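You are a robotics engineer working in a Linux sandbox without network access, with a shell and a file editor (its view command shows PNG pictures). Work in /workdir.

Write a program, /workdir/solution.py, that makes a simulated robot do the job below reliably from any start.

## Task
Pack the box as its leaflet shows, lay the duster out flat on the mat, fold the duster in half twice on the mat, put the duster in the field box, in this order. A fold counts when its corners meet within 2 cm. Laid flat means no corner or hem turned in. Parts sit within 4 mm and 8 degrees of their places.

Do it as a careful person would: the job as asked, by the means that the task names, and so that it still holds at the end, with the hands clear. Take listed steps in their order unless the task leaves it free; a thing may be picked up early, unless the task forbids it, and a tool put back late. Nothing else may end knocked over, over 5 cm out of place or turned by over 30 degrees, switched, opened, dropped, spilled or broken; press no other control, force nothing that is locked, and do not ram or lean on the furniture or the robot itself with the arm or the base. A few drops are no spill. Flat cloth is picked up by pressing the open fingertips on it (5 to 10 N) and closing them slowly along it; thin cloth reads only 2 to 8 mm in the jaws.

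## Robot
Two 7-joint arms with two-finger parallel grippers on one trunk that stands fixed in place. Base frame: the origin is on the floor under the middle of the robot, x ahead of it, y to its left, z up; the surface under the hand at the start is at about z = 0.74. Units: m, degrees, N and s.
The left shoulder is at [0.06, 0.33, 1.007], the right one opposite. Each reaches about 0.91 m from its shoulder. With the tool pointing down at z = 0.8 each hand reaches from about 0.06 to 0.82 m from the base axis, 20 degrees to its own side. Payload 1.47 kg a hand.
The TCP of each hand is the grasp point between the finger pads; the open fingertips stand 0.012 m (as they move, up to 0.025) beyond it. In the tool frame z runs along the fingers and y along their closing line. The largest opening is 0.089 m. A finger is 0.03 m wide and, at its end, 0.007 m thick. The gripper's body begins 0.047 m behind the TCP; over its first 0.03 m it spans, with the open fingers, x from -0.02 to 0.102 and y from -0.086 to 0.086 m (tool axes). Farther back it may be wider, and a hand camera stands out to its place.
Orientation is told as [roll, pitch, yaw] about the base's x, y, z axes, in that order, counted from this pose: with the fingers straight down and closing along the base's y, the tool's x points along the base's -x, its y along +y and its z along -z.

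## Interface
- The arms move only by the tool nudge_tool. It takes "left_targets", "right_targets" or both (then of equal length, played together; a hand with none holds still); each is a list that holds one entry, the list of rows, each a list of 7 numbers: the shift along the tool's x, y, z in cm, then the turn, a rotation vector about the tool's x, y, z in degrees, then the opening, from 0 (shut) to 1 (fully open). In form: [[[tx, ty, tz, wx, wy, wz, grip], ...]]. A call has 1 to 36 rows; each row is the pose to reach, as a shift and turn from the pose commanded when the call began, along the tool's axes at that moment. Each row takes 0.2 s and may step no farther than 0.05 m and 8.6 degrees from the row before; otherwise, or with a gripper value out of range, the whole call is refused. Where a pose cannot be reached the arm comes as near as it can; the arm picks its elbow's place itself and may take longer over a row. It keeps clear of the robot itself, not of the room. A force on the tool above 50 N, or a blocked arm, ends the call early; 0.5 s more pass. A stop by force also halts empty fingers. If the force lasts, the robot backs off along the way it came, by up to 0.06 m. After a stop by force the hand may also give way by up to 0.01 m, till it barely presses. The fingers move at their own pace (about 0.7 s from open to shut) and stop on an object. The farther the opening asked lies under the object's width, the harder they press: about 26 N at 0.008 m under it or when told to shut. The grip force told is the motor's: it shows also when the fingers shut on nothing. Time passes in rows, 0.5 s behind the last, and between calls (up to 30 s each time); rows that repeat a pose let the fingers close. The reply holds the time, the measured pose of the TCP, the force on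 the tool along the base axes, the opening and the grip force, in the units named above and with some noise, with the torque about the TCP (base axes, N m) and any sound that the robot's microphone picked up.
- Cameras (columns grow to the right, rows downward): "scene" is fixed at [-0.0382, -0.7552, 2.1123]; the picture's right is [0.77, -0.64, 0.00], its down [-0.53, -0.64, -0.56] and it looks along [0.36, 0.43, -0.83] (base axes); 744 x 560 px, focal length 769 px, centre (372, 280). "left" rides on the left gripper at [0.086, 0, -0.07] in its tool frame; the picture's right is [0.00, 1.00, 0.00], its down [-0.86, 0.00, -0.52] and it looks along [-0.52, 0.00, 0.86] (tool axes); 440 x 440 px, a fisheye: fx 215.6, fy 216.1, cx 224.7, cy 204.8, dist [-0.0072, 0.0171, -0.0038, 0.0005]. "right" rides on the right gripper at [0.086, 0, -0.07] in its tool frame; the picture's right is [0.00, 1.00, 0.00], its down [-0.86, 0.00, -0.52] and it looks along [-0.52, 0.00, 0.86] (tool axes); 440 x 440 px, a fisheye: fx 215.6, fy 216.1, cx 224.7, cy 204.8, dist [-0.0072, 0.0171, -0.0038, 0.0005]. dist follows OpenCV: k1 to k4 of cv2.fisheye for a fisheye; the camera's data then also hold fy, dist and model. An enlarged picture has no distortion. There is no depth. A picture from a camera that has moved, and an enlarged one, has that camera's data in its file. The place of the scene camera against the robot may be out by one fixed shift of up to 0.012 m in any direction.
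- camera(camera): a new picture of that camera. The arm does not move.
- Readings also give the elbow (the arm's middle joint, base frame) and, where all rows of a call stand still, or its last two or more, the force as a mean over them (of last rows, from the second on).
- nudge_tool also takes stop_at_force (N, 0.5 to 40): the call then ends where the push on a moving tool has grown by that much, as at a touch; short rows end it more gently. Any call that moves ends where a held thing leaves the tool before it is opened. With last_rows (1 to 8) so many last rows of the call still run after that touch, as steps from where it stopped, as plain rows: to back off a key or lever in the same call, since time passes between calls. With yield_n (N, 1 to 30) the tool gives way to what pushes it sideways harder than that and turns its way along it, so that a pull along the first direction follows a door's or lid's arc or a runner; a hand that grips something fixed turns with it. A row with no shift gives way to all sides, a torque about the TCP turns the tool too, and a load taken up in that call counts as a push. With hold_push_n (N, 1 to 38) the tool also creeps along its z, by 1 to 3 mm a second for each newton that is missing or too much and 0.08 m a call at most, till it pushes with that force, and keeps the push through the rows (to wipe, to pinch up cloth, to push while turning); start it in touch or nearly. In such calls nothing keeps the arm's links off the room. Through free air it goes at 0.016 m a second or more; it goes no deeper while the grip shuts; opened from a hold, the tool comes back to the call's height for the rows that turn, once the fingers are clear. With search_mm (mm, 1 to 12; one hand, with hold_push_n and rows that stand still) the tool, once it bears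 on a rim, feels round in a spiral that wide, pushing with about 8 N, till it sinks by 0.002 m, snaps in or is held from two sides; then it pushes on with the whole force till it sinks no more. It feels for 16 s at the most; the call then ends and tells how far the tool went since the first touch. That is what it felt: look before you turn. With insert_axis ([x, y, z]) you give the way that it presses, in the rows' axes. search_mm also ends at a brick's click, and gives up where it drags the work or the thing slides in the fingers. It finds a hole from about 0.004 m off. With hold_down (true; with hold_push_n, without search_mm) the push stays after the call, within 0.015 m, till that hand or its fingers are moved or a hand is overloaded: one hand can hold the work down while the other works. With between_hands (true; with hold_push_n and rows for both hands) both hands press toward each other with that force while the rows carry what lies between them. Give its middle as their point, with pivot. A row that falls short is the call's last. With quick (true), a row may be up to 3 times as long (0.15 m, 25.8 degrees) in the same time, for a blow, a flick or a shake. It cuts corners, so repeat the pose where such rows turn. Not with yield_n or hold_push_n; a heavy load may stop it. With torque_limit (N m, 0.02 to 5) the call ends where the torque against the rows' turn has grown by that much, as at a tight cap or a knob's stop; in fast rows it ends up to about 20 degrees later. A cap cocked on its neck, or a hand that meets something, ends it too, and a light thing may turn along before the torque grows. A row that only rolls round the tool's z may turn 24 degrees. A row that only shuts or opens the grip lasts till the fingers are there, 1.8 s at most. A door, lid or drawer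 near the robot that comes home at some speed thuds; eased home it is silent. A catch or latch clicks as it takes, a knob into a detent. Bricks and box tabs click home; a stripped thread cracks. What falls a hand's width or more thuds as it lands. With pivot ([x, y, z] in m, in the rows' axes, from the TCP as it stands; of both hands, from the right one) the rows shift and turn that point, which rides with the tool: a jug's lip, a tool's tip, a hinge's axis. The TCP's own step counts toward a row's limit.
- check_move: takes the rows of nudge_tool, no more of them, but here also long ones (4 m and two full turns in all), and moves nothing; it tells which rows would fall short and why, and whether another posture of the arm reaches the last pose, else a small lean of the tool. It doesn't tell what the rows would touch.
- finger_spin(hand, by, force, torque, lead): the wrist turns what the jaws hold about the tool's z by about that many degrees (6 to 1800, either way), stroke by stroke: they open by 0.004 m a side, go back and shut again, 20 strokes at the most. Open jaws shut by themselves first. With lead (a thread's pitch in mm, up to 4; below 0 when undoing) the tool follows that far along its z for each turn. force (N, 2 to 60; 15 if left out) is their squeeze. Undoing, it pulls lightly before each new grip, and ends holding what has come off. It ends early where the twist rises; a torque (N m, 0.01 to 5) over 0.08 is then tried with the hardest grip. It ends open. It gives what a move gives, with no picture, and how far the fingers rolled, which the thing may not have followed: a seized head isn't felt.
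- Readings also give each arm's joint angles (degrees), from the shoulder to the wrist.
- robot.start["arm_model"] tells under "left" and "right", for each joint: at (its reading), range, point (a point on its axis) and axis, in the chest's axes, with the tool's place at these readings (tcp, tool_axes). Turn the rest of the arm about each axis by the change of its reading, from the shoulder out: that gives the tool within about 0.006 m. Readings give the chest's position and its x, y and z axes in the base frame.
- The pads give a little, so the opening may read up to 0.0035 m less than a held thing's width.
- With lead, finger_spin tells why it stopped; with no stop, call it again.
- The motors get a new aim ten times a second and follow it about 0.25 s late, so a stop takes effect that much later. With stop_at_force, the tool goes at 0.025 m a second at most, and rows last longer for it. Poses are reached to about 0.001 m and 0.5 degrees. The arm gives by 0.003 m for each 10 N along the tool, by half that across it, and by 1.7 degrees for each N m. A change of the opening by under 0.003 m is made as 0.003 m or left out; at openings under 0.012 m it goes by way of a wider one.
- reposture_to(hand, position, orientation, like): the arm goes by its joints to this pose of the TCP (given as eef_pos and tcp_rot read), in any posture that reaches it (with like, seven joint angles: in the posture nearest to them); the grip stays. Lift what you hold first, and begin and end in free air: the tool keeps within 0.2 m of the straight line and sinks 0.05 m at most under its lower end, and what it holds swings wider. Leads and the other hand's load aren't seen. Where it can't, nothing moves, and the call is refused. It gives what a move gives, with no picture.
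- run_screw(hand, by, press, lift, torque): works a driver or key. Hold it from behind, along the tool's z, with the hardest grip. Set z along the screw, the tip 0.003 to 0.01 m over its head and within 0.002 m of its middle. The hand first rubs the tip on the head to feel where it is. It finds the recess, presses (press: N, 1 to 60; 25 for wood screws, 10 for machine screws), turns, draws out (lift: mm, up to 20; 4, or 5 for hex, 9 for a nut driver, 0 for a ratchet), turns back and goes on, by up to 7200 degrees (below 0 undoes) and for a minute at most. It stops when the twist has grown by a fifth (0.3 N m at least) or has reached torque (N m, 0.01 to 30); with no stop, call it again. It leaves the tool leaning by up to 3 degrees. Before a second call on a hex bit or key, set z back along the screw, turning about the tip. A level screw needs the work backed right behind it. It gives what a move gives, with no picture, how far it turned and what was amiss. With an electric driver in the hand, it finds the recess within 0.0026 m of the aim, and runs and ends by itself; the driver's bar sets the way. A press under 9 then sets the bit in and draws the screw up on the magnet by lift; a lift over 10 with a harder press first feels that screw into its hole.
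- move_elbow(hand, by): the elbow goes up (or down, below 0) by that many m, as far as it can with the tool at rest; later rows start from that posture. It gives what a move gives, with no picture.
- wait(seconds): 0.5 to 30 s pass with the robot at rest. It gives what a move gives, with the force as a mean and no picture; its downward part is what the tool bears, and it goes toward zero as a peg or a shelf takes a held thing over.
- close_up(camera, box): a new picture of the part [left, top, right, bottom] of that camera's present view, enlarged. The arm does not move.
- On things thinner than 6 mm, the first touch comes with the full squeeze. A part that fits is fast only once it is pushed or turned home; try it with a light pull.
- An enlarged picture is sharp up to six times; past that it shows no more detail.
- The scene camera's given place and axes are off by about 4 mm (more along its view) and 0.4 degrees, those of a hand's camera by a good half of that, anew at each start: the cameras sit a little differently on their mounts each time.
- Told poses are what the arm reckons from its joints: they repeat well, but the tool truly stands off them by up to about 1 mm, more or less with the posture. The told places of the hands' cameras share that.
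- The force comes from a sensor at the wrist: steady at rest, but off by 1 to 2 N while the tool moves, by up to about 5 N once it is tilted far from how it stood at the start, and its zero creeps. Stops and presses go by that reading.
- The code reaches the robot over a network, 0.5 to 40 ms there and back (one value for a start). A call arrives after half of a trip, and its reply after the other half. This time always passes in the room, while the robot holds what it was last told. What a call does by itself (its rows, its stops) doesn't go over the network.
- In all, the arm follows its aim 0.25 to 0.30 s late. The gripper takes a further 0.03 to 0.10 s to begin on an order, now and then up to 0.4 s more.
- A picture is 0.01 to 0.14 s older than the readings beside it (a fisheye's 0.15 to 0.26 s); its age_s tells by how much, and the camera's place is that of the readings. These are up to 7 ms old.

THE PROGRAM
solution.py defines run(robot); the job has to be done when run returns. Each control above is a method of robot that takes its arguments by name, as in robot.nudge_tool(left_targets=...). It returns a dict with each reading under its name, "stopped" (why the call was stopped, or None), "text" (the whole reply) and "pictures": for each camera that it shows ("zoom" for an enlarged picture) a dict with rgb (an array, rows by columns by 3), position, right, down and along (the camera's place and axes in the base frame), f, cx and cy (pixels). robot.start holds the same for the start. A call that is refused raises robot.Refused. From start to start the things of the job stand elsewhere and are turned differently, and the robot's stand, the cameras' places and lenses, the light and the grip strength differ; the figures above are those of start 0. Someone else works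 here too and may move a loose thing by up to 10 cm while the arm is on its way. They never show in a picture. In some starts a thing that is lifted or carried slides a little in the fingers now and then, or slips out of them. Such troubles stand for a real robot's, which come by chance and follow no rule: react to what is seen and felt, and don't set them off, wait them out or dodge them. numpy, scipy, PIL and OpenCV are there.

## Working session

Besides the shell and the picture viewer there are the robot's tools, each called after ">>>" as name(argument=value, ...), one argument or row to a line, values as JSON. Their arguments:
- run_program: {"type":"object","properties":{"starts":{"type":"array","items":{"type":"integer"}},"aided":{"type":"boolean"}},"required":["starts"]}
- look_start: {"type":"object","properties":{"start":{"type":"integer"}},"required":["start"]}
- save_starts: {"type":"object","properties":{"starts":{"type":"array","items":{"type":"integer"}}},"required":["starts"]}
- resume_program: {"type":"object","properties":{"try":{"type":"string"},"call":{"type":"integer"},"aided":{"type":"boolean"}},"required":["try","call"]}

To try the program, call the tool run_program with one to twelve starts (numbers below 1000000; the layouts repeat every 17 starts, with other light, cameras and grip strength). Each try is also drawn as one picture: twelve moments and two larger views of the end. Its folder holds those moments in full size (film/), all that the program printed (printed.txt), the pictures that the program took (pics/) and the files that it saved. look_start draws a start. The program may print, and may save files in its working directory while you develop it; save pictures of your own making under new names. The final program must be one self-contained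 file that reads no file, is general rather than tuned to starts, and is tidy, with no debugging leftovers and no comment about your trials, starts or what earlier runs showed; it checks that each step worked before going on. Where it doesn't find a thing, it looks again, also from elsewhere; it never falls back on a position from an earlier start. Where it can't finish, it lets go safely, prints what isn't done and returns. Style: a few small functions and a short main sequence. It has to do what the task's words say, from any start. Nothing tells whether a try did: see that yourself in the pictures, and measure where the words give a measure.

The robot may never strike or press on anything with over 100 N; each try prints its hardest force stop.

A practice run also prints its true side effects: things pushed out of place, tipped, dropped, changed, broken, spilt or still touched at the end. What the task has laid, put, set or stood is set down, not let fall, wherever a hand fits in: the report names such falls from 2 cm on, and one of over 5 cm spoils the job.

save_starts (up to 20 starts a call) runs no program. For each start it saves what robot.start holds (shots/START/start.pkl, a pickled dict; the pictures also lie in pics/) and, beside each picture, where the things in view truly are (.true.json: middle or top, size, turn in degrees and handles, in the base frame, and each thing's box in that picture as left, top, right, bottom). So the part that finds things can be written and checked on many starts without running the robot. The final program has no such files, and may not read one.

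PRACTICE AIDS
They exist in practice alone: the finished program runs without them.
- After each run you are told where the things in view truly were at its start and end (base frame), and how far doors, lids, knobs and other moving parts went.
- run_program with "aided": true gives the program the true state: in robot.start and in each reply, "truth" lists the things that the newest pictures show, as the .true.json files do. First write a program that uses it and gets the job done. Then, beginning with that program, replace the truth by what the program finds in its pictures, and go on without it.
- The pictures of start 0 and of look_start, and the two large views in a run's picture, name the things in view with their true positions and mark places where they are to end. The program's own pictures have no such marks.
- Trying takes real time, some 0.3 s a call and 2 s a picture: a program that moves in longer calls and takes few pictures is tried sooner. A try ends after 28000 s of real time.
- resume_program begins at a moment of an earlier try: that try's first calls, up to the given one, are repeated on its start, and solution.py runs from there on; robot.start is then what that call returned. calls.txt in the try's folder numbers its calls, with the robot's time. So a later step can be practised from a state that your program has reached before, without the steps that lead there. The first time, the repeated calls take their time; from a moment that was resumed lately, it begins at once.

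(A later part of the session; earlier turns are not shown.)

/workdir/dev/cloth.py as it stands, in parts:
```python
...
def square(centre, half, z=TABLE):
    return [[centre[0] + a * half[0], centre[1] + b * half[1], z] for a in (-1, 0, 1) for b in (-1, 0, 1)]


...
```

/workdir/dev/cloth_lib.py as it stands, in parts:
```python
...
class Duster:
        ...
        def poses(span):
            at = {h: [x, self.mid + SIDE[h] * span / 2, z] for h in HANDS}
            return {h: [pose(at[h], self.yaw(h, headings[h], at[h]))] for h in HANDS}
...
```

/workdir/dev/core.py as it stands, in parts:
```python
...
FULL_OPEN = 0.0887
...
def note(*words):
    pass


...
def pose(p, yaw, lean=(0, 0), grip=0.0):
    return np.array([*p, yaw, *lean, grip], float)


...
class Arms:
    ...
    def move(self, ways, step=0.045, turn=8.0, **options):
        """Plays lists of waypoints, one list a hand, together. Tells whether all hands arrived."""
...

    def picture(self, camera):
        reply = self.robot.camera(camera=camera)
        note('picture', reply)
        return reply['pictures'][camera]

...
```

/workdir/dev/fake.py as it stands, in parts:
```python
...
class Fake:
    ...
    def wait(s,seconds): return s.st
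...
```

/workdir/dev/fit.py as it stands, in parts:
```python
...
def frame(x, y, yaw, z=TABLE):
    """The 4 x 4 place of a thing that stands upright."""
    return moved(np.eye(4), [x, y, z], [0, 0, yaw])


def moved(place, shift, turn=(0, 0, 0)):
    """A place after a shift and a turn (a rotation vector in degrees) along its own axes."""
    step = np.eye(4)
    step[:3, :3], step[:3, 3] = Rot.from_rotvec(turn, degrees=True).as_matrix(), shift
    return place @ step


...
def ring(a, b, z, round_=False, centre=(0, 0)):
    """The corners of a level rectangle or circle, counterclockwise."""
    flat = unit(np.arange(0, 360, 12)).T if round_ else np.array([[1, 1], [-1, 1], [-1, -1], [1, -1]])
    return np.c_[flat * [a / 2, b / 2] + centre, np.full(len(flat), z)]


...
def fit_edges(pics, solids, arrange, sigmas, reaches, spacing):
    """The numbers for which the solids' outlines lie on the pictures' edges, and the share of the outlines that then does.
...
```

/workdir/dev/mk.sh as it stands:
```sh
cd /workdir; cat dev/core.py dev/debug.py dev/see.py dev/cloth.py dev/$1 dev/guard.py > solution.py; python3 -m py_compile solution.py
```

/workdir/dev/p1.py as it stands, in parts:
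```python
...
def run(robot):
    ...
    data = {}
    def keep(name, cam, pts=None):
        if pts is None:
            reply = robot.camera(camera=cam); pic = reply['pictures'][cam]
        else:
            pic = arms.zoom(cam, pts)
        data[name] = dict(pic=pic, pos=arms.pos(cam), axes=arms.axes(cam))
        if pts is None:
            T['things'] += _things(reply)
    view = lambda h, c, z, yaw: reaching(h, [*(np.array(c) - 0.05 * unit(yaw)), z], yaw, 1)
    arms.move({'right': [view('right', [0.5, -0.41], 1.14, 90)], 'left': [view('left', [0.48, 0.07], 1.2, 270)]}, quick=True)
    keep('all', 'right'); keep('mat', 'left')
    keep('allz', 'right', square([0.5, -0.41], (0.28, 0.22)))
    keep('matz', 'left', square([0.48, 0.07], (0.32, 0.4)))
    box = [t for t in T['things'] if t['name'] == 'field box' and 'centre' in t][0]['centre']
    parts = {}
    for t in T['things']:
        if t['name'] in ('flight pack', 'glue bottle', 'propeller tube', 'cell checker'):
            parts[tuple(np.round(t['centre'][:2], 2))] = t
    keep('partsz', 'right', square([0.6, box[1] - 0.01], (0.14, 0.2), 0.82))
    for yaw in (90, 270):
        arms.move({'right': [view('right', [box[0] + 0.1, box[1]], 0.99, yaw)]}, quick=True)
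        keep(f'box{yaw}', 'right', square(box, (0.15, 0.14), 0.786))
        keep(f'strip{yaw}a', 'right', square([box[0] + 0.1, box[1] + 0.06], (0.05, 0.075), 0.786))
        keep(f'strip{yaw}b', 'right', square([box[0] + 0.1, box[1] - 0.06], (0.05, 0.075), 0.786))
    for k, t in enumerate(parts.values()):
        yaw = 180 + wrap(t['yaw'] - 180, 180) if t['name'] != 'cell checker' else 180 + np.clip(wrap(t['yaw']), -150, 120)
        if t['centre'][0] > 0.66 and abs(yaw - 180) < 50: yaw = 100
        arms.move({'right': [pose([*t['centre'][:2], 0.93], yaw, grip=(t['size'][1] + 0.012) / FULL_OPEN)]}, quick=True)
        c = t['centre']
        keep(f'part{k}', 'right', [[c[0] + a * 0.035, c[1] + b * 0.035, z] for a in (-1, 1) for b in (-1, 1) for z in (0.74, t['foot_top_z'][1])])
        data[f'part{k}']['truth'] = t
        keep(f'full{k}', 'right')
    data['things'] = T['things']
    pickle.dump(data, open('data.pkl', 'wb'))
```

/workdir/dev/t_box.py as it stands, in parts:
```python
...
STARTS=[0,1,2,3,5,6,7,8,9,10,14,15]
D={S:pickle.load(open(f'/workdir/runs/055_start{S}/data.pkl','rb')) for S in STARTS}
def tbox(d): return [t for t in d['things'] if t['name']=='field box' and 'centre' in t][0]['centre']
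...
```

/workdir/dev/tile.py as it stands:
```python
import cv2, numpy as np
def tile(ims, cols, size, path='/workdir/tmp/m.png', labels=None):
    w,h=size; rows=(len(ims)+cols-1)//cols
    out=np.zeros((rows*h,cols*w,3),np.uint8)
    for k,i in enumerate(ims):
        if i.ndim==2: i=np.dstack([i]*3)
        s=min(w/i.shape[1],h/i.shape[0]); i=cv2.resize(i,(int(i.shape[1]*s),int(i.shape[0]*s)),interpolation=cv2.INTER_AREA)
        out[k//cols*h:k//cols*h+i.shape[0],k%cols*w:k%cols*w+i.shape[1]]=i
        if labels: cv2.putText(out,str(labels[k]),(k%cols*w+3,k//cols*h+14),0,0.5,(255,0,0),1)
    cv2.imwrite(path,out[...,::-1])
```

View /workdir/tmp/m.png

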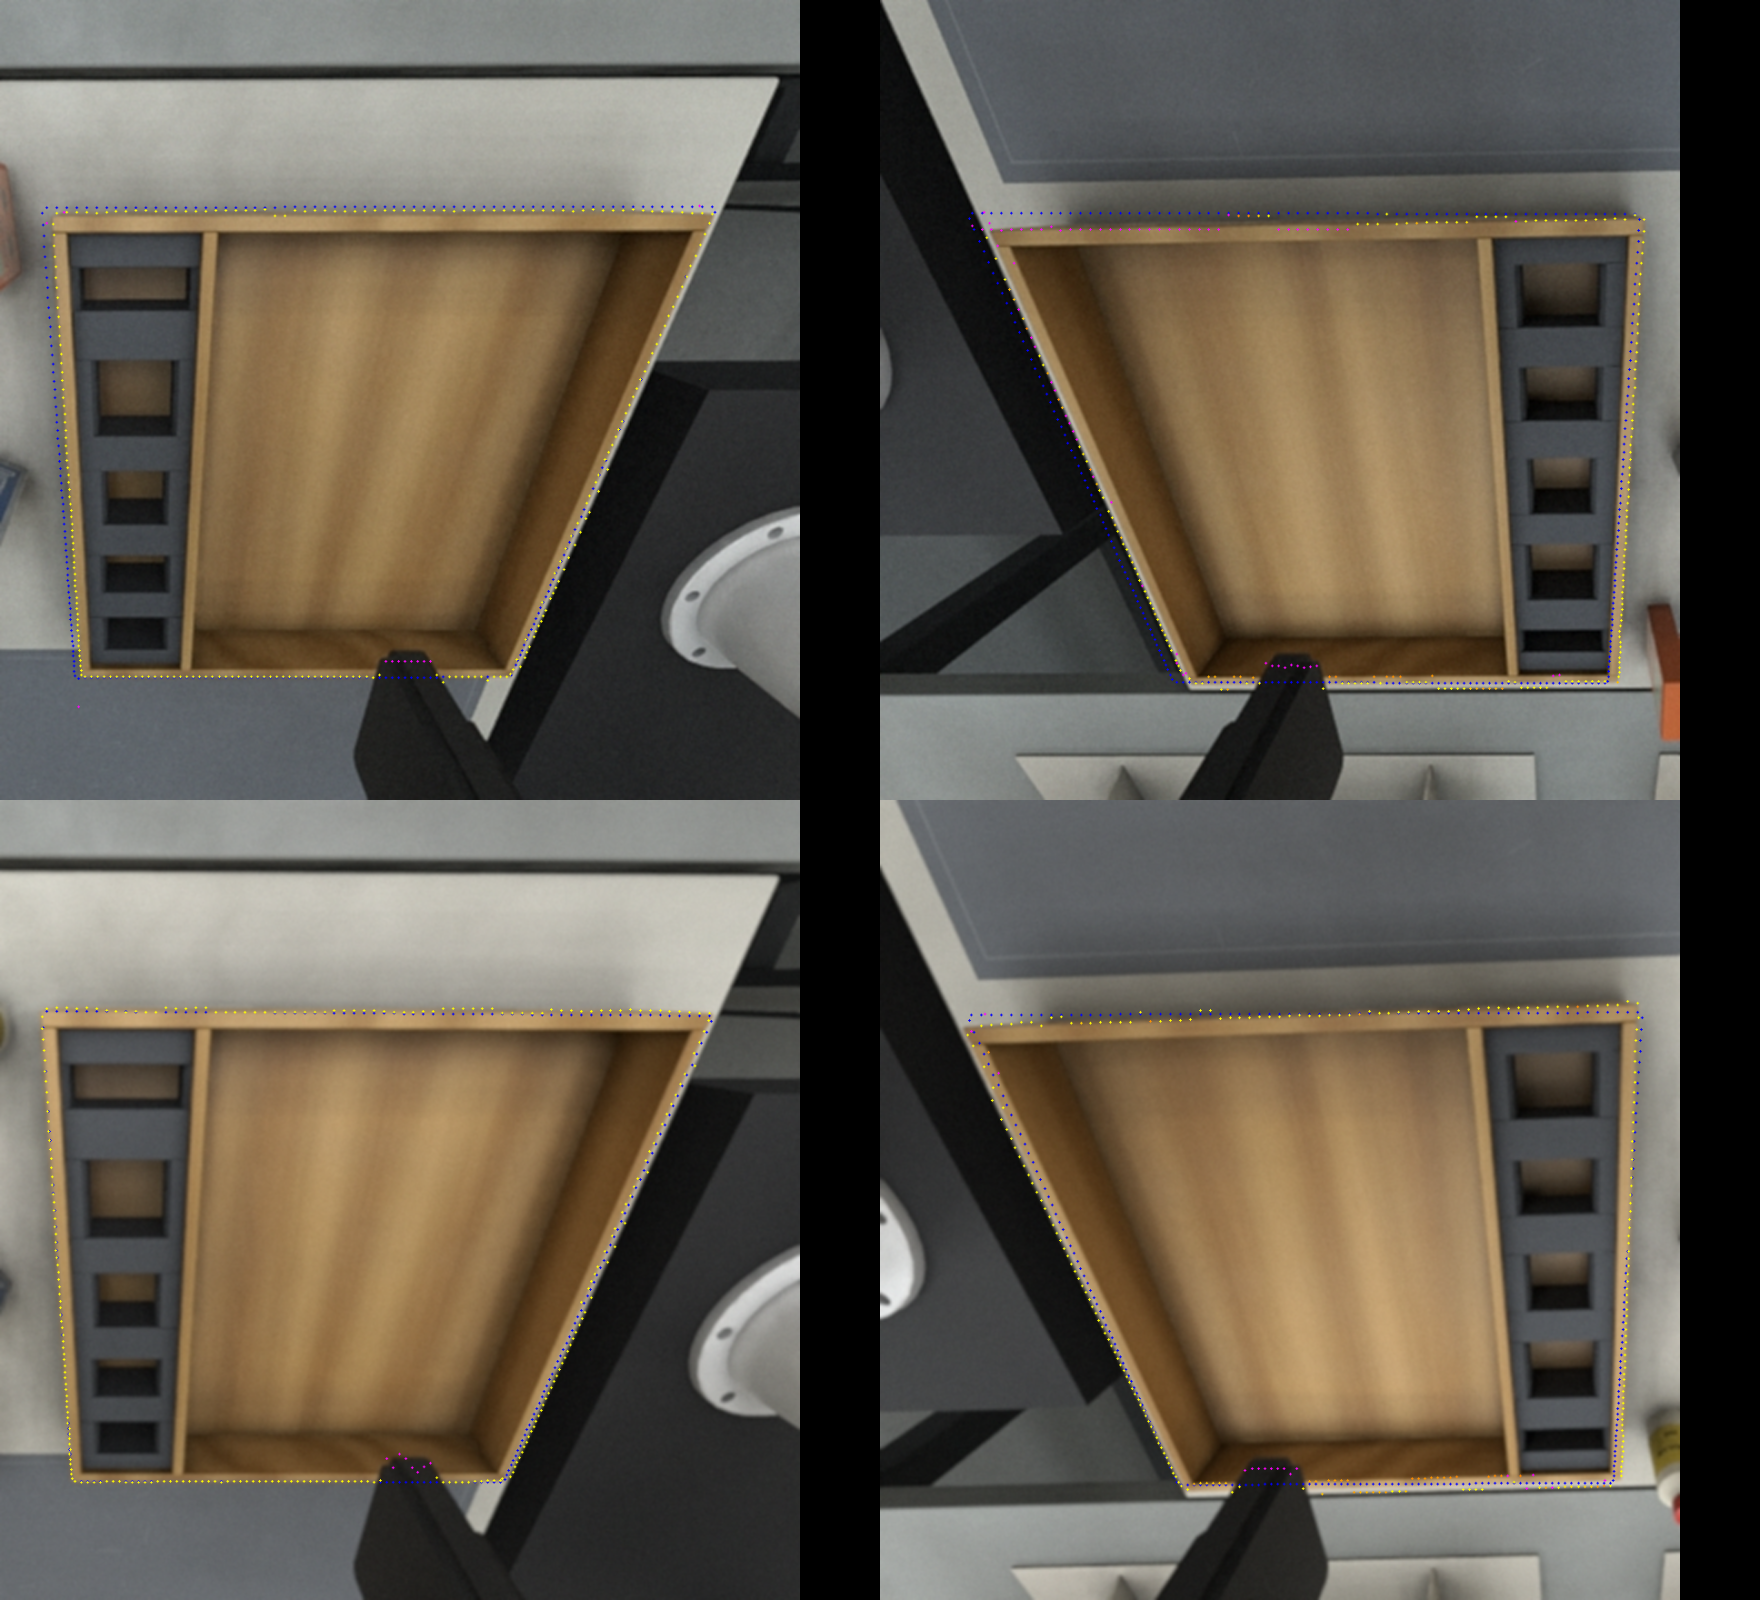

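```bash
cd /workdir; python3 - <<'EOF'
s=open('dev/core.py').read()
s=s.replace('''    def picture(self, camera):''','''    def aim_camera(self, poses):
        """Goes quickly to these poses and rests there, since a picture is older than the readings."""
        return self.move({h: [q] * 3 for h, q in poses.items()}, quick=True)

    def picture(self, camera):''')
open('dev/core.py','w').write(s)
s=open('dev/p1.py').read()
s=s.replace("arms.move({'right': [view('right', [0.5, -0.41], 1.14, 90)], 'left': [view('left', [0.48, 0.07], 1.2, 270)]}, quick=True)","arms.aim_camera({'right': view('right', [0.52, -0.39], 1.14, 90), 'left': view('left', [0.48, 0.07], 1.2, 270)})")
s=s.replace("arms.move({'right': [view('right', [box[0] + 0.1, box[1]], 0.99, yaw)]}, quick=True)","arms.aim_camera({'right': view('right', [box[0] + 0.1, box[1]], 0.99, yaw)})")
s=s.replace("    for k, t in enumerate(parts","    arms.state = robot.wait(seconds=1)\n    keep('late', 'right', square(box, (0.15, 0.14), 0.786))\n    for k, t in enumerate(parts")
s=s.replace("arms.move({'right': [pose([*t['centre'][:2], 0.93], yaw, grip=(t['size'][1] + 0.012) / FULL_OPEN)]}, quick=True)","arms.aim_camera({'right': pose([*t['centre'][:2], 0.93], yaw, grip=(t['size'][1] + 0.012) / FULL_OPEN)})")
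s=s.replace("def keep(name, cam, pts=None):","def keep(name, cam, pts=None):\n        note('keep', name)")
open('dev/p1.py','w').write(s)
EOF
bash dev/mk.sh p1.py
```

```text
(no output)
```

>>> run_program(
  starts=[0,1,2,4,5,7,8,9,11,13,15,16],
  aided=true,
)

```text
start 0: the program ran to its end; ended at 19 s after 33 calls; force stops 0; side effects: none; picture: runs/056_start0/film.png
truly, at the start (base frame, m): flight pack middle [0.559, -0.413, 0.795], turned 65.0 degrees; flight pack middle [0.641, -0.461, 0.795], turned 174.0 degrees; glue bottle middle [0.597, -0.539, 0.791], turned -156.0 degrees; propeller tube middle [0.635, -0.395, 0.807], turned -169.0 degrees; cell checker middle [0.542, -0.545, 0.778], turned 3.0 degrees; duster middle [0.694, 0.086, 0.761], its own corners [[0.65, 0.173, 0.741], [0.605, 0.092, 0.754], [0.756, -0.012, 0.8], [0.741, 0.162, 0.745]], 17% lying open; mat top [0.482, 0.024, 0.74], turned -90.0 degrees; field box top [0.343, -0.421, 0.746], turned -90.0 degrees; charging chart middle [0.243, -0.764, 0.873], turned 0.0 degrees; field box middle [0.375, -0.421, 0.763], turned -90.0 degrees
truly, at the end (base frame, m): flight pack middle [0.559, -0.413, 0.795], turned 65.0 degrees; flight pack middle [0.641, -0.461, 0.795], turned 174.0 degrees; glue bottle middle [0.597, -0.539, 0.791], turned -156.0 degrees; propeller tube middle [0.635, -0.395, 0.807], turned -169.0 degrees; cell checker middle [0.542, -0.545, 0.778], turned 3.0 degrees; duster middle [0.694, 0.086, 0.761], its own corners [[0.65, 0.173, 0.741], [0.605, 0.092, 0.754], [0.756, -0.012, 0.8], [0.741, 0.162, 0.745]], 17% lying open; mat top [0.482, 0.024, 0.74], turned -90.0 degrees; field box top [0.343, -0.421, 0.746], turned -90.0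 degrees; field box middle [0.375, -0.421, 0.763], turned -90.0 degrees; motor leaflet middle [0.763, -0.764, 0.873], turned 0.0 degrees; field box leaflet middle [0.807, -0.334, 0.873], turned -98.0 degrees; charging chart middle [0.243, -0.764, 0.873], turned 0.0 degrees

start 1: the program ran to its end; ended at 21 s after 33 calls; force stops 0; side effects: none; picture: runs/056_start1/film.png
truly, at the start (base frame, m): flight pack middle [0.572, -0.334, 0.795], turned -120.0 degrees; flight pack middle [0.675, -0.358, 0.795], turned 35.0 degrees; glue bottle middle [0.562, -0.432, 0.791], turned 102.0 degrees; propeller tube middle [0.646, -0.458, 0.807], turned 151.0 degrees; cell checker middle [0.619, -0.533, 0.778], turned 120.0 degrees; duster middle [0.592, 0.066, 0.761], its own corners [[0.542, 0.159, 0.741], [0.497, 0.099, 0.747], [0.696, -0.058, 0.741], [0.589, 0.12, 0.749]], 20% lying open; mat top [0.482, 0.024, 0.74], turned -90.0 degrees; field box top [0.343, -0.421, 0.746], turned -90.0 degrees; charging chart middle [0.243, -0.764, 0.873], turned 0.0 degrees; field box middle [0.375, -0.421, 0.763], turned -90.0 degrees
truly, at the end (base frame, m): flight pack middle [0.572, -0.334, 0.795], turned -120.0 degrees; flight pack middle [0.675, -0.358, 0.795], turned 35.0 degrees; glue bottle middle [0.562, -0.432, 0.791], turned 102.0 degrees; propeller tube middle [0.646, -0.458, 0.807], turned 151.0 degrees; cell checker middle [0.619, -0.533, 0.778], turned 120.0 degrees; duster middle [0.592, 0.066, 0.761], its own corners [[0.542, 0.159, 0.741], [0.497, 0.099, 0.747], [0.696, -0.058, 0.741], [0.589, 0.12, 0.749]], 20% lying open; mat top [0.482, 0.024, 0.74], turned -90.0 degrees; field box top [0.343, -0.421, 0.746], turned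 -90.0 degrees; field box leaflet middle [0.831, -0.359, 0.873], turned -97.0 degrees; field box middle [0.375, -0.421, 0.763], turned -90.0 degrees; motor leaflet middle [0.763, -0.764, 0.873], turned 0.0 degrees

start 2: the program ran to its end; ended at 21 s after 33 calls; force stops 0; side effects: none; picture: runs/056_start2/film.png
truly, at the start (base frame, m): flight pack middle [0.556, -0.217, 0.795], turned -31.0 degrees; flight pack middle [0.603, -0.375, 0.795], turned -69.0 degrees; glue bottle middle [0.565, -0.317, 0.791], turned 136.0 degrees; propeller tube middle [0.665, -0.21, 0.807], turned 82.0 degrees; cell checker middle [0.558, -0.449, 0.778], turned 124.0 degrees; duster middle [0.619, 0.193, 0.762], its own corners [[0.566, 0.287, 0.741], [0.531, 0.225, 0.753], [0.707, 0.058, 0.744], [0.609, 0.256, 0.763]], 20% lying open; mat top [0.482, 0.124, 0.74], turned -90.0 degrees; field box top [0.343, -0.321, 0.746], turned -90.0 degrees; charging chart middle [0.243, -0.664, 0.873], turned 0.0 degrees; field box middle [0.375, -0.321, 0.763], turned -90.0 degrees
truly, at the end (base frame, m): flight pack middle [0.556, -0.217, 0.795], turned -31.0 degrees; flight pack middle [0.603, -0.375, 0.795], turned -69.0 degrees; glue bottle middle [0.565, -0.317, 0.791], turned 136.0 degrees; propeller tube middle [0.665, -0.21, 0.807], turned 82.0 degrees; cell checker middle [0.558, -0.449, 0.778], turned 124.0 degrees; duster middle [0.619, 0.193, 0.762], its own corners [[0.566, 0.287, 0.741], [0.531, 0.225, 0.753], [0.707, 0.058, 0.744], [0.609, 0.256, 0.763]], 20% lying open; mat top [0.482, 0.124, 0.74], turned -90.0 degrees; field box top [0.343, -0.321, 0.746], turned -90.0 degrees; field box middle [0.375, -0.321, 0.763], turned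 -90.0 degrees; motor leaflet middle [0.763, -0.664, 0.873], turned 0.0 degrees; field box leaflet middle [0.846, -0.245, 0.873], turned -85.0 degrees; charging chart middle [0.243, -0.664, 0.873], turned 0.0 degrees

start 4: the program ran to its end; ended at 22 s after 34 calls; force stops 0; side effects: none; picture: runs/056_start4/film.png
truly, at the start (base frame, m): flight pack middle [0.573, -0.399, 0.795], turned -76.0 degrees; flight pack middle [0.629, -0.392, 0.795], turned -90.0 degrees; glue bottle middle [0.649, -0.498, 0.791], turned 60.0 degrees; propeller tube middle [0.657, -0.307, 0.807], turned -171.0 degrees; cell checker middle [0.582, -0.488, 0.778], turned 131.0 degrees; duster middle [0.688, 0.021, 0.763], its own corners [[0.624, 0.107, 0.741], [0.597, 0.017, 0.748], [0.799, -0.068, 0.741], [0.64, 0.078, 0.784]], 18% lying open; mat top [0.482, 0.024, 0.74], turned -90.0 degrees; field box top [0.343, -0.421, 0.746], turned -90.0 degrees; field box middle [0.375, -0.421, 0.763], turned -90.0 degrees; field box leaflet middle [0.861, -0.318, 0.873], turned -95.0 degrees; teal t-shirt middle [0.881, 0.114, 0.779], its own corners (two of the hem, then the upper outer ends) [[0.8, 0.119, 0.746], [0.876, 0.137, 0.745], [0.897, 0.015, 0.745], [0.82, 0.187, 0.747]], the middle of its top edge [0.973, 0.061, 0.746], 17% lying open; laundry tub middle [0.872, 0.104, 0.782], turned -90.0 degrees; folded teal t-shirt middle [0.378, 0.461, 0.771], turned -89.0 degrees; folded teal t-shirt middle [0.376, 0.453, 0.75], turned -91.0 degrees
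truly, at the end (base frame, m): flight pack middle [0.573, -0.399, 0.795], turned -76.0 degrees; flight pack middle [0.629, -0.392, 0.795], turned -90.0 degrees; glue bottle middle [0.649, -0.498, 0.791], turned 60.0 degrees; propeller tube middle [0.657, -0.307, 0.807], turned -171.0 degrees; cell checker middle [0.582, -0.488, 0.778], turned 131.0 degrees; duster middle [0.688, 0.021, 0.763], its own corners [[0.624, 0.107, 0.741], [0.597, 0.017, 0.748], [0.799, -0.068, 0.741], [0.64, 0.078, 0.784]], 18% lying open; mat top [0.482, 0.024, 0.74], turned -90.0 degrees; field box top [0.343, -0.421, 0.746], turned -90.0 degrees; field box middle [0.375, -0.421, 0.763], turned -90.0 degrees; field box leaflet middle [0.861, -0.318, 0.873], turned -95.0 degrees; motor leaflet middle [0.763, -0.764, 0.873], turned 0.0 degrees

start 5: the program ran to its end; ended at 23 s after 34 calls; force stops 0; side effects: none; picture: runs/056_start5/film.png
truly, at the start (base frame, m): flight pack middle [0.581, -0.298, 0.795], turned -87.0 degrees; flight pack middle [0.652, -0.301, 0.795], turned -133.0 degrees; glue bottle middle [0.556, -0.403, 0.791], turned -24.0 degrees; propeller tube middle [0.652, -0.373, 0.807], turned -107.0 degrees; cell checker middle [0.589, -0.534, 0.778], turned 133.0 degrees; duster middle [0.691, 0.079, 0.762], its own corners [[0.655, 0.162, 0.741], [0.601, 0.102, 0.741], [0.737, -0.06, 0.741], [0.664, 0.11, 0.79]], 17% lying open; mat top [0.482, 0.024, 0.74], turned -90.0 degrees; field box top [0.343, -0.421, 0.746], turned -90.0 degrees; field box middle [0.375, -0.421, 0.763], turned -90.0 degrees; field box leaflet middle [0.847, -0.354, 0.873], turned -98.0 degrees
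truly, at the end (base frame, m): flight pack middle [0.581, -0.298, 0.795], turned -87.0 degrees; flight pack middle [0.652, -0.301, 0.795], turned -133.0 degrees; glue bottle middle [0.556, -0.403, 0.791], turned -24.0 degrees; propeller tube middle [0.652, -0.373, 0.807], turned -107.0 degrees; cell checker middle [0.589, -0.534, 0.778], turned 133.0 degrees; duster middle [0.691, 0.079, 0.762], its own corners [[0.655, 0.162, 0.741], [0.601, 0.102, 0.741], [0.737, -0.06, 0.741], [0.664, 0.11, 0.79]], 17% lying open; mat top [0.482, 0.024, 0.74], turned -90.0 degrees; field box top [0.343, -0.421, 0.746], turned -90.0 degrees; field box middle [0.375, -0.421, 0.763], turned -90.0 degrees; motor leaflet middle [0.763, -0.764, 0.873], turned 0.0 degrees; field box leaflet middle [0.847, -0.354, 0.873], turned -98.0 degrees; charging chart middle [0.243, -0.764, 0.873], turned 0.0 degrees

start 7: the program ran to its end; ended at 24 s after 34 calls; force stops 0; side effects: none; picture: runs/056_start7/film.png
truly, at the start (base frame, m): flight pack middle [0.472, -0.585, 0.795], turned -90.0 degrees; flight pack middle [0.597, -0.318, 0.795], turned 163.0 degrees; glue bottle middle [0.671, -0.346, 0.791], turned 14.0 degrees; propeller tube middle [0.554, -0.459, 0.807], turned 107.0 degrees; cell checker middle [0.664, -0.404, 0.778], turned 81.0 degrees; duster middle [0.58, 0.056, 0.76], its own corners [[0.527, 0.15, 0.741], [0.481, 0.082, 0.748], [0.683, -0.082, 0.741], [0.572, 0.126, 0.747]], 20% lying open; mat top [0.482, 0.024, 0.74], turned -90.0 degrees; field box top [0.343, -0.421, 0.746], turned -90.0 degrees; charging chart middle [0.243, -0.764, 0.873], turned 0.0 degrees; field box middle [0.375, -0.421, 0.763], turned -90.0 degrees
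truly, at the end (base frame, m): flight pack middle [0.472, -0.585, 0.795], turned -90.0 degrees; flight pack middle [0.597, -0.318, 0.795], turned 163.0 degrees; glue bottle middle [0.671, -0.346, 0.791], turned 14.0 degrees; propeller tube middle [0.554, -0.459, 0.807], turned 107.0 degrees; cell checker middle [0.664, -0.404, 0.778], turned 81.0 degrees; duster middle [0.58, 0.056, 0.76], its own corners [[0.527, 0.15, 0.741], [0.481, 0.082, 0.748], [0.683, -0.082, 0.741], [0.572, 0.126, 0.747]], 20% lying open; mat top [0.482, 0.024, 0.74], turned -90.0 degrees; field box top [0.343, -0.421, 0.746], turned -90.0 degrees; field box leaflet middle [0.859, -0.324, 0.873], turned -84.0 degrees; field box middle [0.375, -0.421, 0.763], turned -90.0 degrees; motor leaflet middle [0.763, -0.764, 0.873], turned 0.0 degrees; carton of bands middle [0.937, -0.395, 1.225], turned -92.0 degrees; carton of straps middle [0.937, -0.288, 1.228], turned -88.0 degrees

start 8: the program ran to its end; ended at 23 s after 34 calls; force stops 0; side effects: none; picture: runs/056_start8/film.png
truly, at the start (base frame, m): flight pack middle [0.686, -0.327, 0.795], turned -131.0 degrees; flight pack middle [0.547, -0.287, 0.795], turned 8.0 degrees; glue bottle middle [0.567, -0.233, 0.791], turned 123.0 degrees; propeller tube middle [0.64, -0.191, 0.807], turned -92.0 degrees; cell checker middle [0.679, -0.441, 0.778], turned 87.0 degrees; duster middle [0.673, 0.103, 0.763], its own corners [[0.62, 0.199, 0.741], [0.57, 0.119, 0.751], [0.777, 0.001, 0.741], [0.668, 0.119, 0.791]], 17% lying open; mat top [0.482, 0.124, 0.74], turned -90.0 degrees; field box top [0.343, -0.321, 0.746], turned -90.0 degrees; charging chart middle [0.243, -0.664, 0.873], turned 0.0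 degrees; teal t-shirt middle [0.881, 0.214, 0.779], its own corners (two of the hem, then the upper outer ends) [[0.8, 0.219, 0.746], [0.876, 0.237, 0.745], [0.897, 0.115, 0.745], [0.82, 0.287, 0.747]], the middle of its top edge [0.973, 0.161, 0.746], 17% lying open; laundry tub middle [0.872, 0.204, 0.782], turned -90.0 degrees; field box middle [0.375, -0.321, 0.763], turned -90.0 degrees; folded teal t-shirt middle [0.378, 0.561, 0.771], turned -89.0 degrees; folded teal t-shirt middle [0.376, 0.553, 0.75], turned -91.0 degrees; carton of clevises middle [0.937, 0.216, 1.224], turned -93.0 degrees; carton of hinges middle [0.937, 0.305, 1.239], turned -91.0 degrees
truly, at the end (base frame, m): flight pack middle [0.686, -0.327, 0.795], turned -131.0 degrees; flight pack middle [0.547, -0.287, 0.795], turned 8.0 degrees; glue bottle middle [0.567, -0.233, 0.791], turned 123.0 degrees; propeller tube middle [0.64, -0.191, 0.807], turned -92.0 degrees; cell checker middle [0.679, -0.441, 0.778], turned 87.0 degrees; duster middle [0.673, 0.103, 0.763], its own corners [[0.62, 0.199, 0.741], [0.57, 0.119, 0.751], [0.777, 0.001, 0.741], [0.668, 0.119, 0.791]], 17% lying open; mat top [0.482, 0.124, 0.74], turned -90.0 degrees; field box top [0.343, -0.321, 0.746], turned -90.0 degrees; motor leaflet middle [0.763, -0.664, 0.873], turned 0.0 degrees; field box leaflet middle [0.844, -0.215, 0.873], turned -88.0 degrees; field box middle [0.375, -0.321, 0.763], turned -90.0 degrees; carton of bands middle [0.937, -0.295, 1.225], turned -92.0 degrees; motor bell middle [0.633, -0.843, 0.757], turned -90.0 degrees

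start 9: the program ran to its end; ended at 21 s after 33 calls; force stops 0; side effects: none; picture: runs/056_start9/film.png
truly, at the start (base frame, m): flight pack middle [0.635, -0.551, 0.795], turned 59.0 degrees; flight pack middle [0.504, -0.59, 0.795], turned -6.0 degrees; glue bottle middle [0.565, -0.504, 0.791], turned -115.0 degrees; propeller tube middle [0.555, -0.348, 0.807], turned 18.0 degrees; cell checker middle [0.601, -0.406, 0.778], turned 90.0 degrees; duster middle [0.575, 0.004, 0.76], its own corners [[0.536, 0.104, 0.741], [0.478, 0.043, 0.741], [0.647, -0.127, 0.741], [0.701, 0.019, 0.741]], 22% lying open; mat top [0.482, 0.024, 0.74], turned -90.0 degrees; field box top [0.343, -0.421, 0.746], turned -90.0 degrees; charging chart middle [0.243, -0.764, 0.873], turned 0.0 degrees; field box middle [0.375, -0.421, 0.763], turned -90.0 degrees
truly, at the end (base frame, m): flight pack middle [0.635, -0.551, 0.795], turned 59.0 degrees; flight pack middle [0.504, -0.59, 0.795], turned -6.0 degrees; glue bottle middle [0.565, -0.504, 0.791], turned -115.0 degrees; propeller tube middle [0.555, -0.348, 0.807], turned 18.0 degrees; cell checker middle [0.601, -0.406, 0.778], turned 90.0 degrees; duster middle [0.575, 0.004, 0.76], its own corners [[0.536, 0.104, 0.741], [0.478, 0.043, 0.741], [0.647, -0.127, 0.741], [0.701, 0.019, 0.741]], 22% lying open; mat top [0.482, 0.024, 0.74], turned -90.0 degrees; field box top [0.343, -0.421, 0.746], turned -90.0 degrees; field box middle [0.375, -0.421, 0.763], turned -90.0 degrees; field box leaflet middle [0.848, -0.335, 0.873], turned -97.0 degrees; motor leaflet middle [0.763, -0.764, 0.873], turned 0.0 degrees; carton of bands middle [0.937, -0.395, 1.225], turned -92.0 degrees

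start 11: the program ran to its end; ended at 25 s after 34 calls; force stops 0; side effects: none; picture: runs/056_start11/film.png
truly, at the start (base frame, m): flight pack middle [0.565, -0.413, 0.795], turned 140.0 degrees; flight pack middle [0.63, -0.5, 0.795], turned -115.0 degrees; glue bottle middle [0.603, -0.306, 0.791], turned 177.0 degrees; propeller tube middle [0.642, -0.443, 0.807], turned 72.0 degrees; cell checker middle [0.551, -0.535, 0.778], turned -132.0 degrees; duster middle [0.612, 0.044, 0.761], its own corners [[0.545, 0.13, 0.741], [0.513, 0.06, 0.741], [0.718, -0.068, 0.751], [0.62, 0.104, 0.741]], 19% lying open; mat top [0.482, 0.024, 0.74], turned -90.0 degrees; field box top [0.343, -0.421, 0.746], turned -90.0 degrees; charging chart middle [0.243, -0.764, 0.873], turned 0.0 degrees; field box middle [0.375, -0.421, 0.763], turned -90.0 degrees
truly, at the end (base frame, m): flight pack middle [0.565, -0.413, 0.795], turned 140.0 degrees; flight pack middle [0.63, -0.5, 0.795], turned -115.0 degrees; glue bottle middle [0.603, -0.306, 0.791], turned 177.0 degrees; propeller tube middle [0.642, -0.443, 0.807], turned 72.0 degrees; cell checker middle [0.551, -0.535, 0.778], turned -132.0 degrees; duster middle [0.612, 0.044, 0.761], its own corners [[0.545, 0.13, 0.741], [0.513, 0.06, 0.741], [0.718, -0.068, 0.751], [0.62, 0.104, 0.741]], 19% lying open; mat top [0.482, 0.024, 0.74], turned -90.0 degrees; field box top [0.343, -0.421, 0.746], turned -90.0 degrees; field box middle [0.375, -0.421, 0.763], turned -90.0 degrees; motor leaflet middle [0.763, -0.764, 0.873], turned 0.0 degrees; field box leaflet middle [0.815, -0.303, 0.873], turned -87.0 degrees; charging chart middle [0.243, -0.764, 0.873], turned 0.0 degrees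; motor bell middle [0.633, -0.943, 0.757], turned -90.0 degrees

start 13: the program ran to its end; ended at 22 s after 34 calls; force stops 0; side effects: none; picture: runs/056_start13/film.png
truly, at the start (base frame, m): flight pack middle [0.55, -0.445, 0.795], turned -122.0 degrees; flight pack middle [0.637, -0.526, 0.795], turned -45.0 degrees; glue bottle middle [0.576, -0.573, 0.791], turned 91.0 degrees; propeller tube middle [0.627, -0.343, 0.807], turned 84.0 degrees; cell checker middle [0.632, -0.464, 0.778], turned -45.0 degrees; duster middle [0.625, 0.031, 0.759], its own corners [[0.564, 0.107, 0.741], [0.533, 0.048, 0.741], [0.745, -0.055, 0.741], [0.608, 0.099, 0.741]], 20% lying open; mat top [0.482, 0.024, 0.74], turned -90.0 degrees; field box top [0.344, -0.421, 0.746], turned -90.0 degrees; field box middle [0.375, -0.421, 0.763], turned -90.0 degrees
truly, at the end (base frame, m): flight pack middle [0.55, -0.445, 0.795], turned -122.0 degrees; flight pack middle [0.637, -0.526, 0.795], turned -45.0 degrees; glue bottle middle [0.576, -0.573, 0.791], turned 91.0 degrees; propeller tube middle [0.627, -0.343, 0.807], turned 84.0 degrees; cell checker middle [0.632, -0.464, 0.778], turned -45.0 degrees; duster middle [0.625, 0.031, 0.759], its own corners [[0.564, 0.107, 0.741], [0.533, 0.048, 0.741], [0.745, -0.055, 0.741], [0.608, 0.099, 0.741]], 20% lying open; mat top [0.482, 0.024, 0.74], turned -90.0 degrees; field box top [0.344, -0.421, 0.746], turned -90.0 degrees; field box middle [0.375, -0.421, 0.763], turned -90.0 degrees; field box leaflet middle [0.884, -0.345, 0.873], turned -90.0 degrees; motor leaflet middle [0.763, -0.764, 0.873], turned 0.0 degrees; carton of bands middle [0.937, -0.395, 1.225], turned -92.0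 degrees

start 15: the program ran to its end; ended at 23 s after 34 calls; force stops 0; side effects: none; picture: runs/056_start15/film.png
truly, at the start (base frame, m): flight pack middle [0.558, -0.376, 0.795], turned 163.0 degrees; flight pack middle [0.67, -0.433, 0.795], turned 2.0 degrees; glue bottle middle [0.695, -0.307, 0.791], turned 88.0 degrees; propeller tube middle [0.64, -0.329, 0.807], turned -62.0 degrees; cell checker middle [0.545, -0.591, 0.778], turned 18.0 degrees; duster middle [0.614, 0.017, 0.761], its own corners [[0.553, 0.107, 0.741], [0.524, 0.035, 0.745], [0.737, -0.085, 0.741], [0.591, 0.059, 0.781]], 18% lying open; mat top [0.482, 0.024, 0.74], turned -90.0 degrees; field box top [0.344, -0.421, 0.746], turned -90.0 degrees; field box middle [0.375, -0.421, 0.763], turned -90.0 degrees
truly, at the end (base frame, m): flight pack middle [0.558, -0.376, 0.795], turned 163.0 degrees; flight pack middle [0.67, -0.433, 0.795], turned 2.0 degrees; glue bottle middle [0.695, -0.307, 0.791], turned 88.0 degrees; propeller tube middle [0.64, -0.329, 0.807], turned -62.0 degrees; cell checker middle [0.545, -0.591, 0.778], turned 18.0 degrees; duster middle [0.614, 0.017, 0.761], its own corners [[0.553, 0.107, 0.741], [0.524, 0.035, 0.745], [0.737, -0.085, 0.741], [0.591, 0.059, 0.781]], 18% lying open; mat top [0.482, 0.024, 0.74], turned -90.0 degrees; field box top [0.344, -0.421, 0.746], turned -90.0 degrees; field box middle [0.375, -0.421, 0.763], turned -90.0 degrees; motor leaflet middle [0.763, -0.764, 0.873], turned 0.0 degrees; charging chart middle [0.243, -0.764, 0.873], turned 0.0 degrees; motor bell middle [0.633, -0.943, 0.757], turned -90.0 degrees; field box leaflet middle [0.869, -0.304, 0.873], turned -87.0 degrees

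start 16: the program ran to its end; ended at 22 s after 34 calls; force stops 0; side effects: none; picture: runs/056_start16/film.png
truly, at the start (base frame, m): flight pack middle [0.552, -0.423, 0.795], turned -77.0 degrees; flight pack middle [0.62, -0.469, 0.795], turned 43.0 degrees; glue bottle middle [0.632, -0.526, 0.791], turned 77.0 degrees; propeller tube middle [0.649, -0.312, 0.807], turned 134.0 degrees; cell checker middle [0.557, -0.355, 0.778], turned -84.0 degrees; duster middle [0.622, 0.074, 0.762], its own corners [[0.565, 0.154, 0.741], [0.529, 0.101, 0.741], [0.732, -0.02, 0.745], [0.603, 0.13, 0.754]], 18% lying open; mat top [0.482, 0.024, 0.74], turned -90.0 degrees; field box top [0.343, -0.421, 0.746], turned -90.0 degrees; charging chart middle [0.243, -0.764, 0.873], turned 0.0 degrees; field box middle [0.375, -0.421, 0.763], turned -90.0 degrees
truly, at the end (base frame, m): flight pack middle [0.552, -0.423, 0.795], turned -77.0 degrees; flight pack middle [0.62, -0.469, 0.795], turned 43.0 degrees; glue bottle middle [0.632, -0.526, 0.791], turned 77.0 degrees; propeller tube middle [0.649, -0.312, 0.807], turned 134.0 degrees; cell checker middle [0.557, -0.355, 0.778], turned -84.0 degrees; duster middle [0.622, 0.074, 0.762], its own corners [[0.565, 0.154, 0.741], [0.529, 0.101, 0.741], [0.732, -0.02, 0.745], [0.603, 0.13, 0.754]], 18% lying open; mat top [0.482, 0.024, 0.74], turned -90.0 degrees; field box top [0.343, -0.421, 0.746], turned -90.0 degrees; field box middle [0.375, -0.421, 0.763], turned -90.0 degrees; field box leaflet middle [0.83, -0.293, 0.873], turned -95.0 degrees
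```

```bash
cd /workdir; sed -i 's/055_start/056_start/; s/^STARTS=.*/STARTS=[0,1,2,4,5,7,8,9,11,13,15,16]/' dev/t_box.py; python3 dev/t_box.py; python3 - <<'EOF'
exec(open('/workdir/dev/t_box.py').read().split("if __name__")[0])
for S,d in D.items():
    b=tbox(d); P=frame(b[0],b[1],0); r=[]
    for n in ('box270','late'):
        v,q=fit_edges([d[n]['pic']],[(ring(0.272,0.256,0.046),'wood')],lambda v,pic:(pic,moved(P,[v[0],v[1],v[3]],[0,0,v[2]])),[.02,.02,5,.01],(0.006,0.003,0.0015,0.001),0.004)
        r.append(v*[1e3,1e3,1,1e3])
    print(S,r[0]-r[1],d['late']['pos']-d['box270']['pos'])
EOF
```

```text
0 [-0.04 -0.33  0.07 -1.15 -0.68 -1.48  0.1  -0.21 -0.1 ] 0.77 0.14
1 [-0.97 -0.89  0.03 -3.06  0.34  2.94 -0.1   0.06  0.09] 0.68 0.17
2 [-0.56  0.05 -0.11 -1.8   0.68  1.78 -0.    0.15  0.13] 0.78 0.19
4 [-0.82 -0.99 -0.07  1.97  1.67  1.33 -0.04  0.05 -0.  ] 0.72 0.12
5 [-0.31 -1.1  -0.08  0.3  -0.91  0.16  0.08  0.08  0.05] 0.77 0.12
7 [-0.3   0.88 -0.01 -1.02 -1.5   3.23 -0.05 -0.1  -0.04] 0.77 0.16
8 [-0.83 -1.52  0.05 -1.69 -0.32  1.5   0.29  0.02  0.05] 0.64 0.14
9 [-0.88 -0.05 -0.12  0.01 -0.82 -1.51 -0.1   0.02  0.01] 0.8 0.11
11 [-1.17 -0.99  0.12 -1.56  1.07  3.35 -0.13 -0.15 -0.06] 0.74 0.18
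13 [ 0.   -0.09  0.08  0.81  0.84  6.04 -0.15 -0.13 -0.09] 0.79 0.12
15 [-0.22 -1.25  0.06 -0.74 -1.03 -0.62 -0.2   0.11  0.08] 0.75 0.15
16 [ 0.02 -1.65  0.14  1.83 -1.58  1.44 -0.06 -0.3  -0.21] 0.77 0.19
0 [-0.56  0.39 -0.14  3.7 ] [ 0. -0. -0.]
1 [-0.05  0.03 -0.06  0.  ] [0. 0. 0.]
2 [-0.1   0.04 -0.04 -0.04] [ 0. -0.  0.]
4 [ 0.04  0.17 -0.06  0.01] [ 0. -0.  0.]
5 [ 0.07  0.09 -0.06  0.13] [ 0. -0.  0.]
7 [-0.22  0.22 -0.05  0.09] [0. 0. 0.]
8 [-0.02 -0.16 -0.08  0.05] [ 0. -0. -0.]
9 [ 0.01  2.09 -0.03 -0.03] [0. 0. 0.]
11 [ 0.01  0.1  -0.04  0.16] [0. 0. 0.]
13 [-0.05  0.19 -0.06  0.02] [ 0.  0. -0.]
15 [-0.14  0.13 -0.04 -0.  ] [ 0. -0.  0.]
16 [-0.03 -0.19 -0.08  0.18] [ 0. -0.  0.]
```

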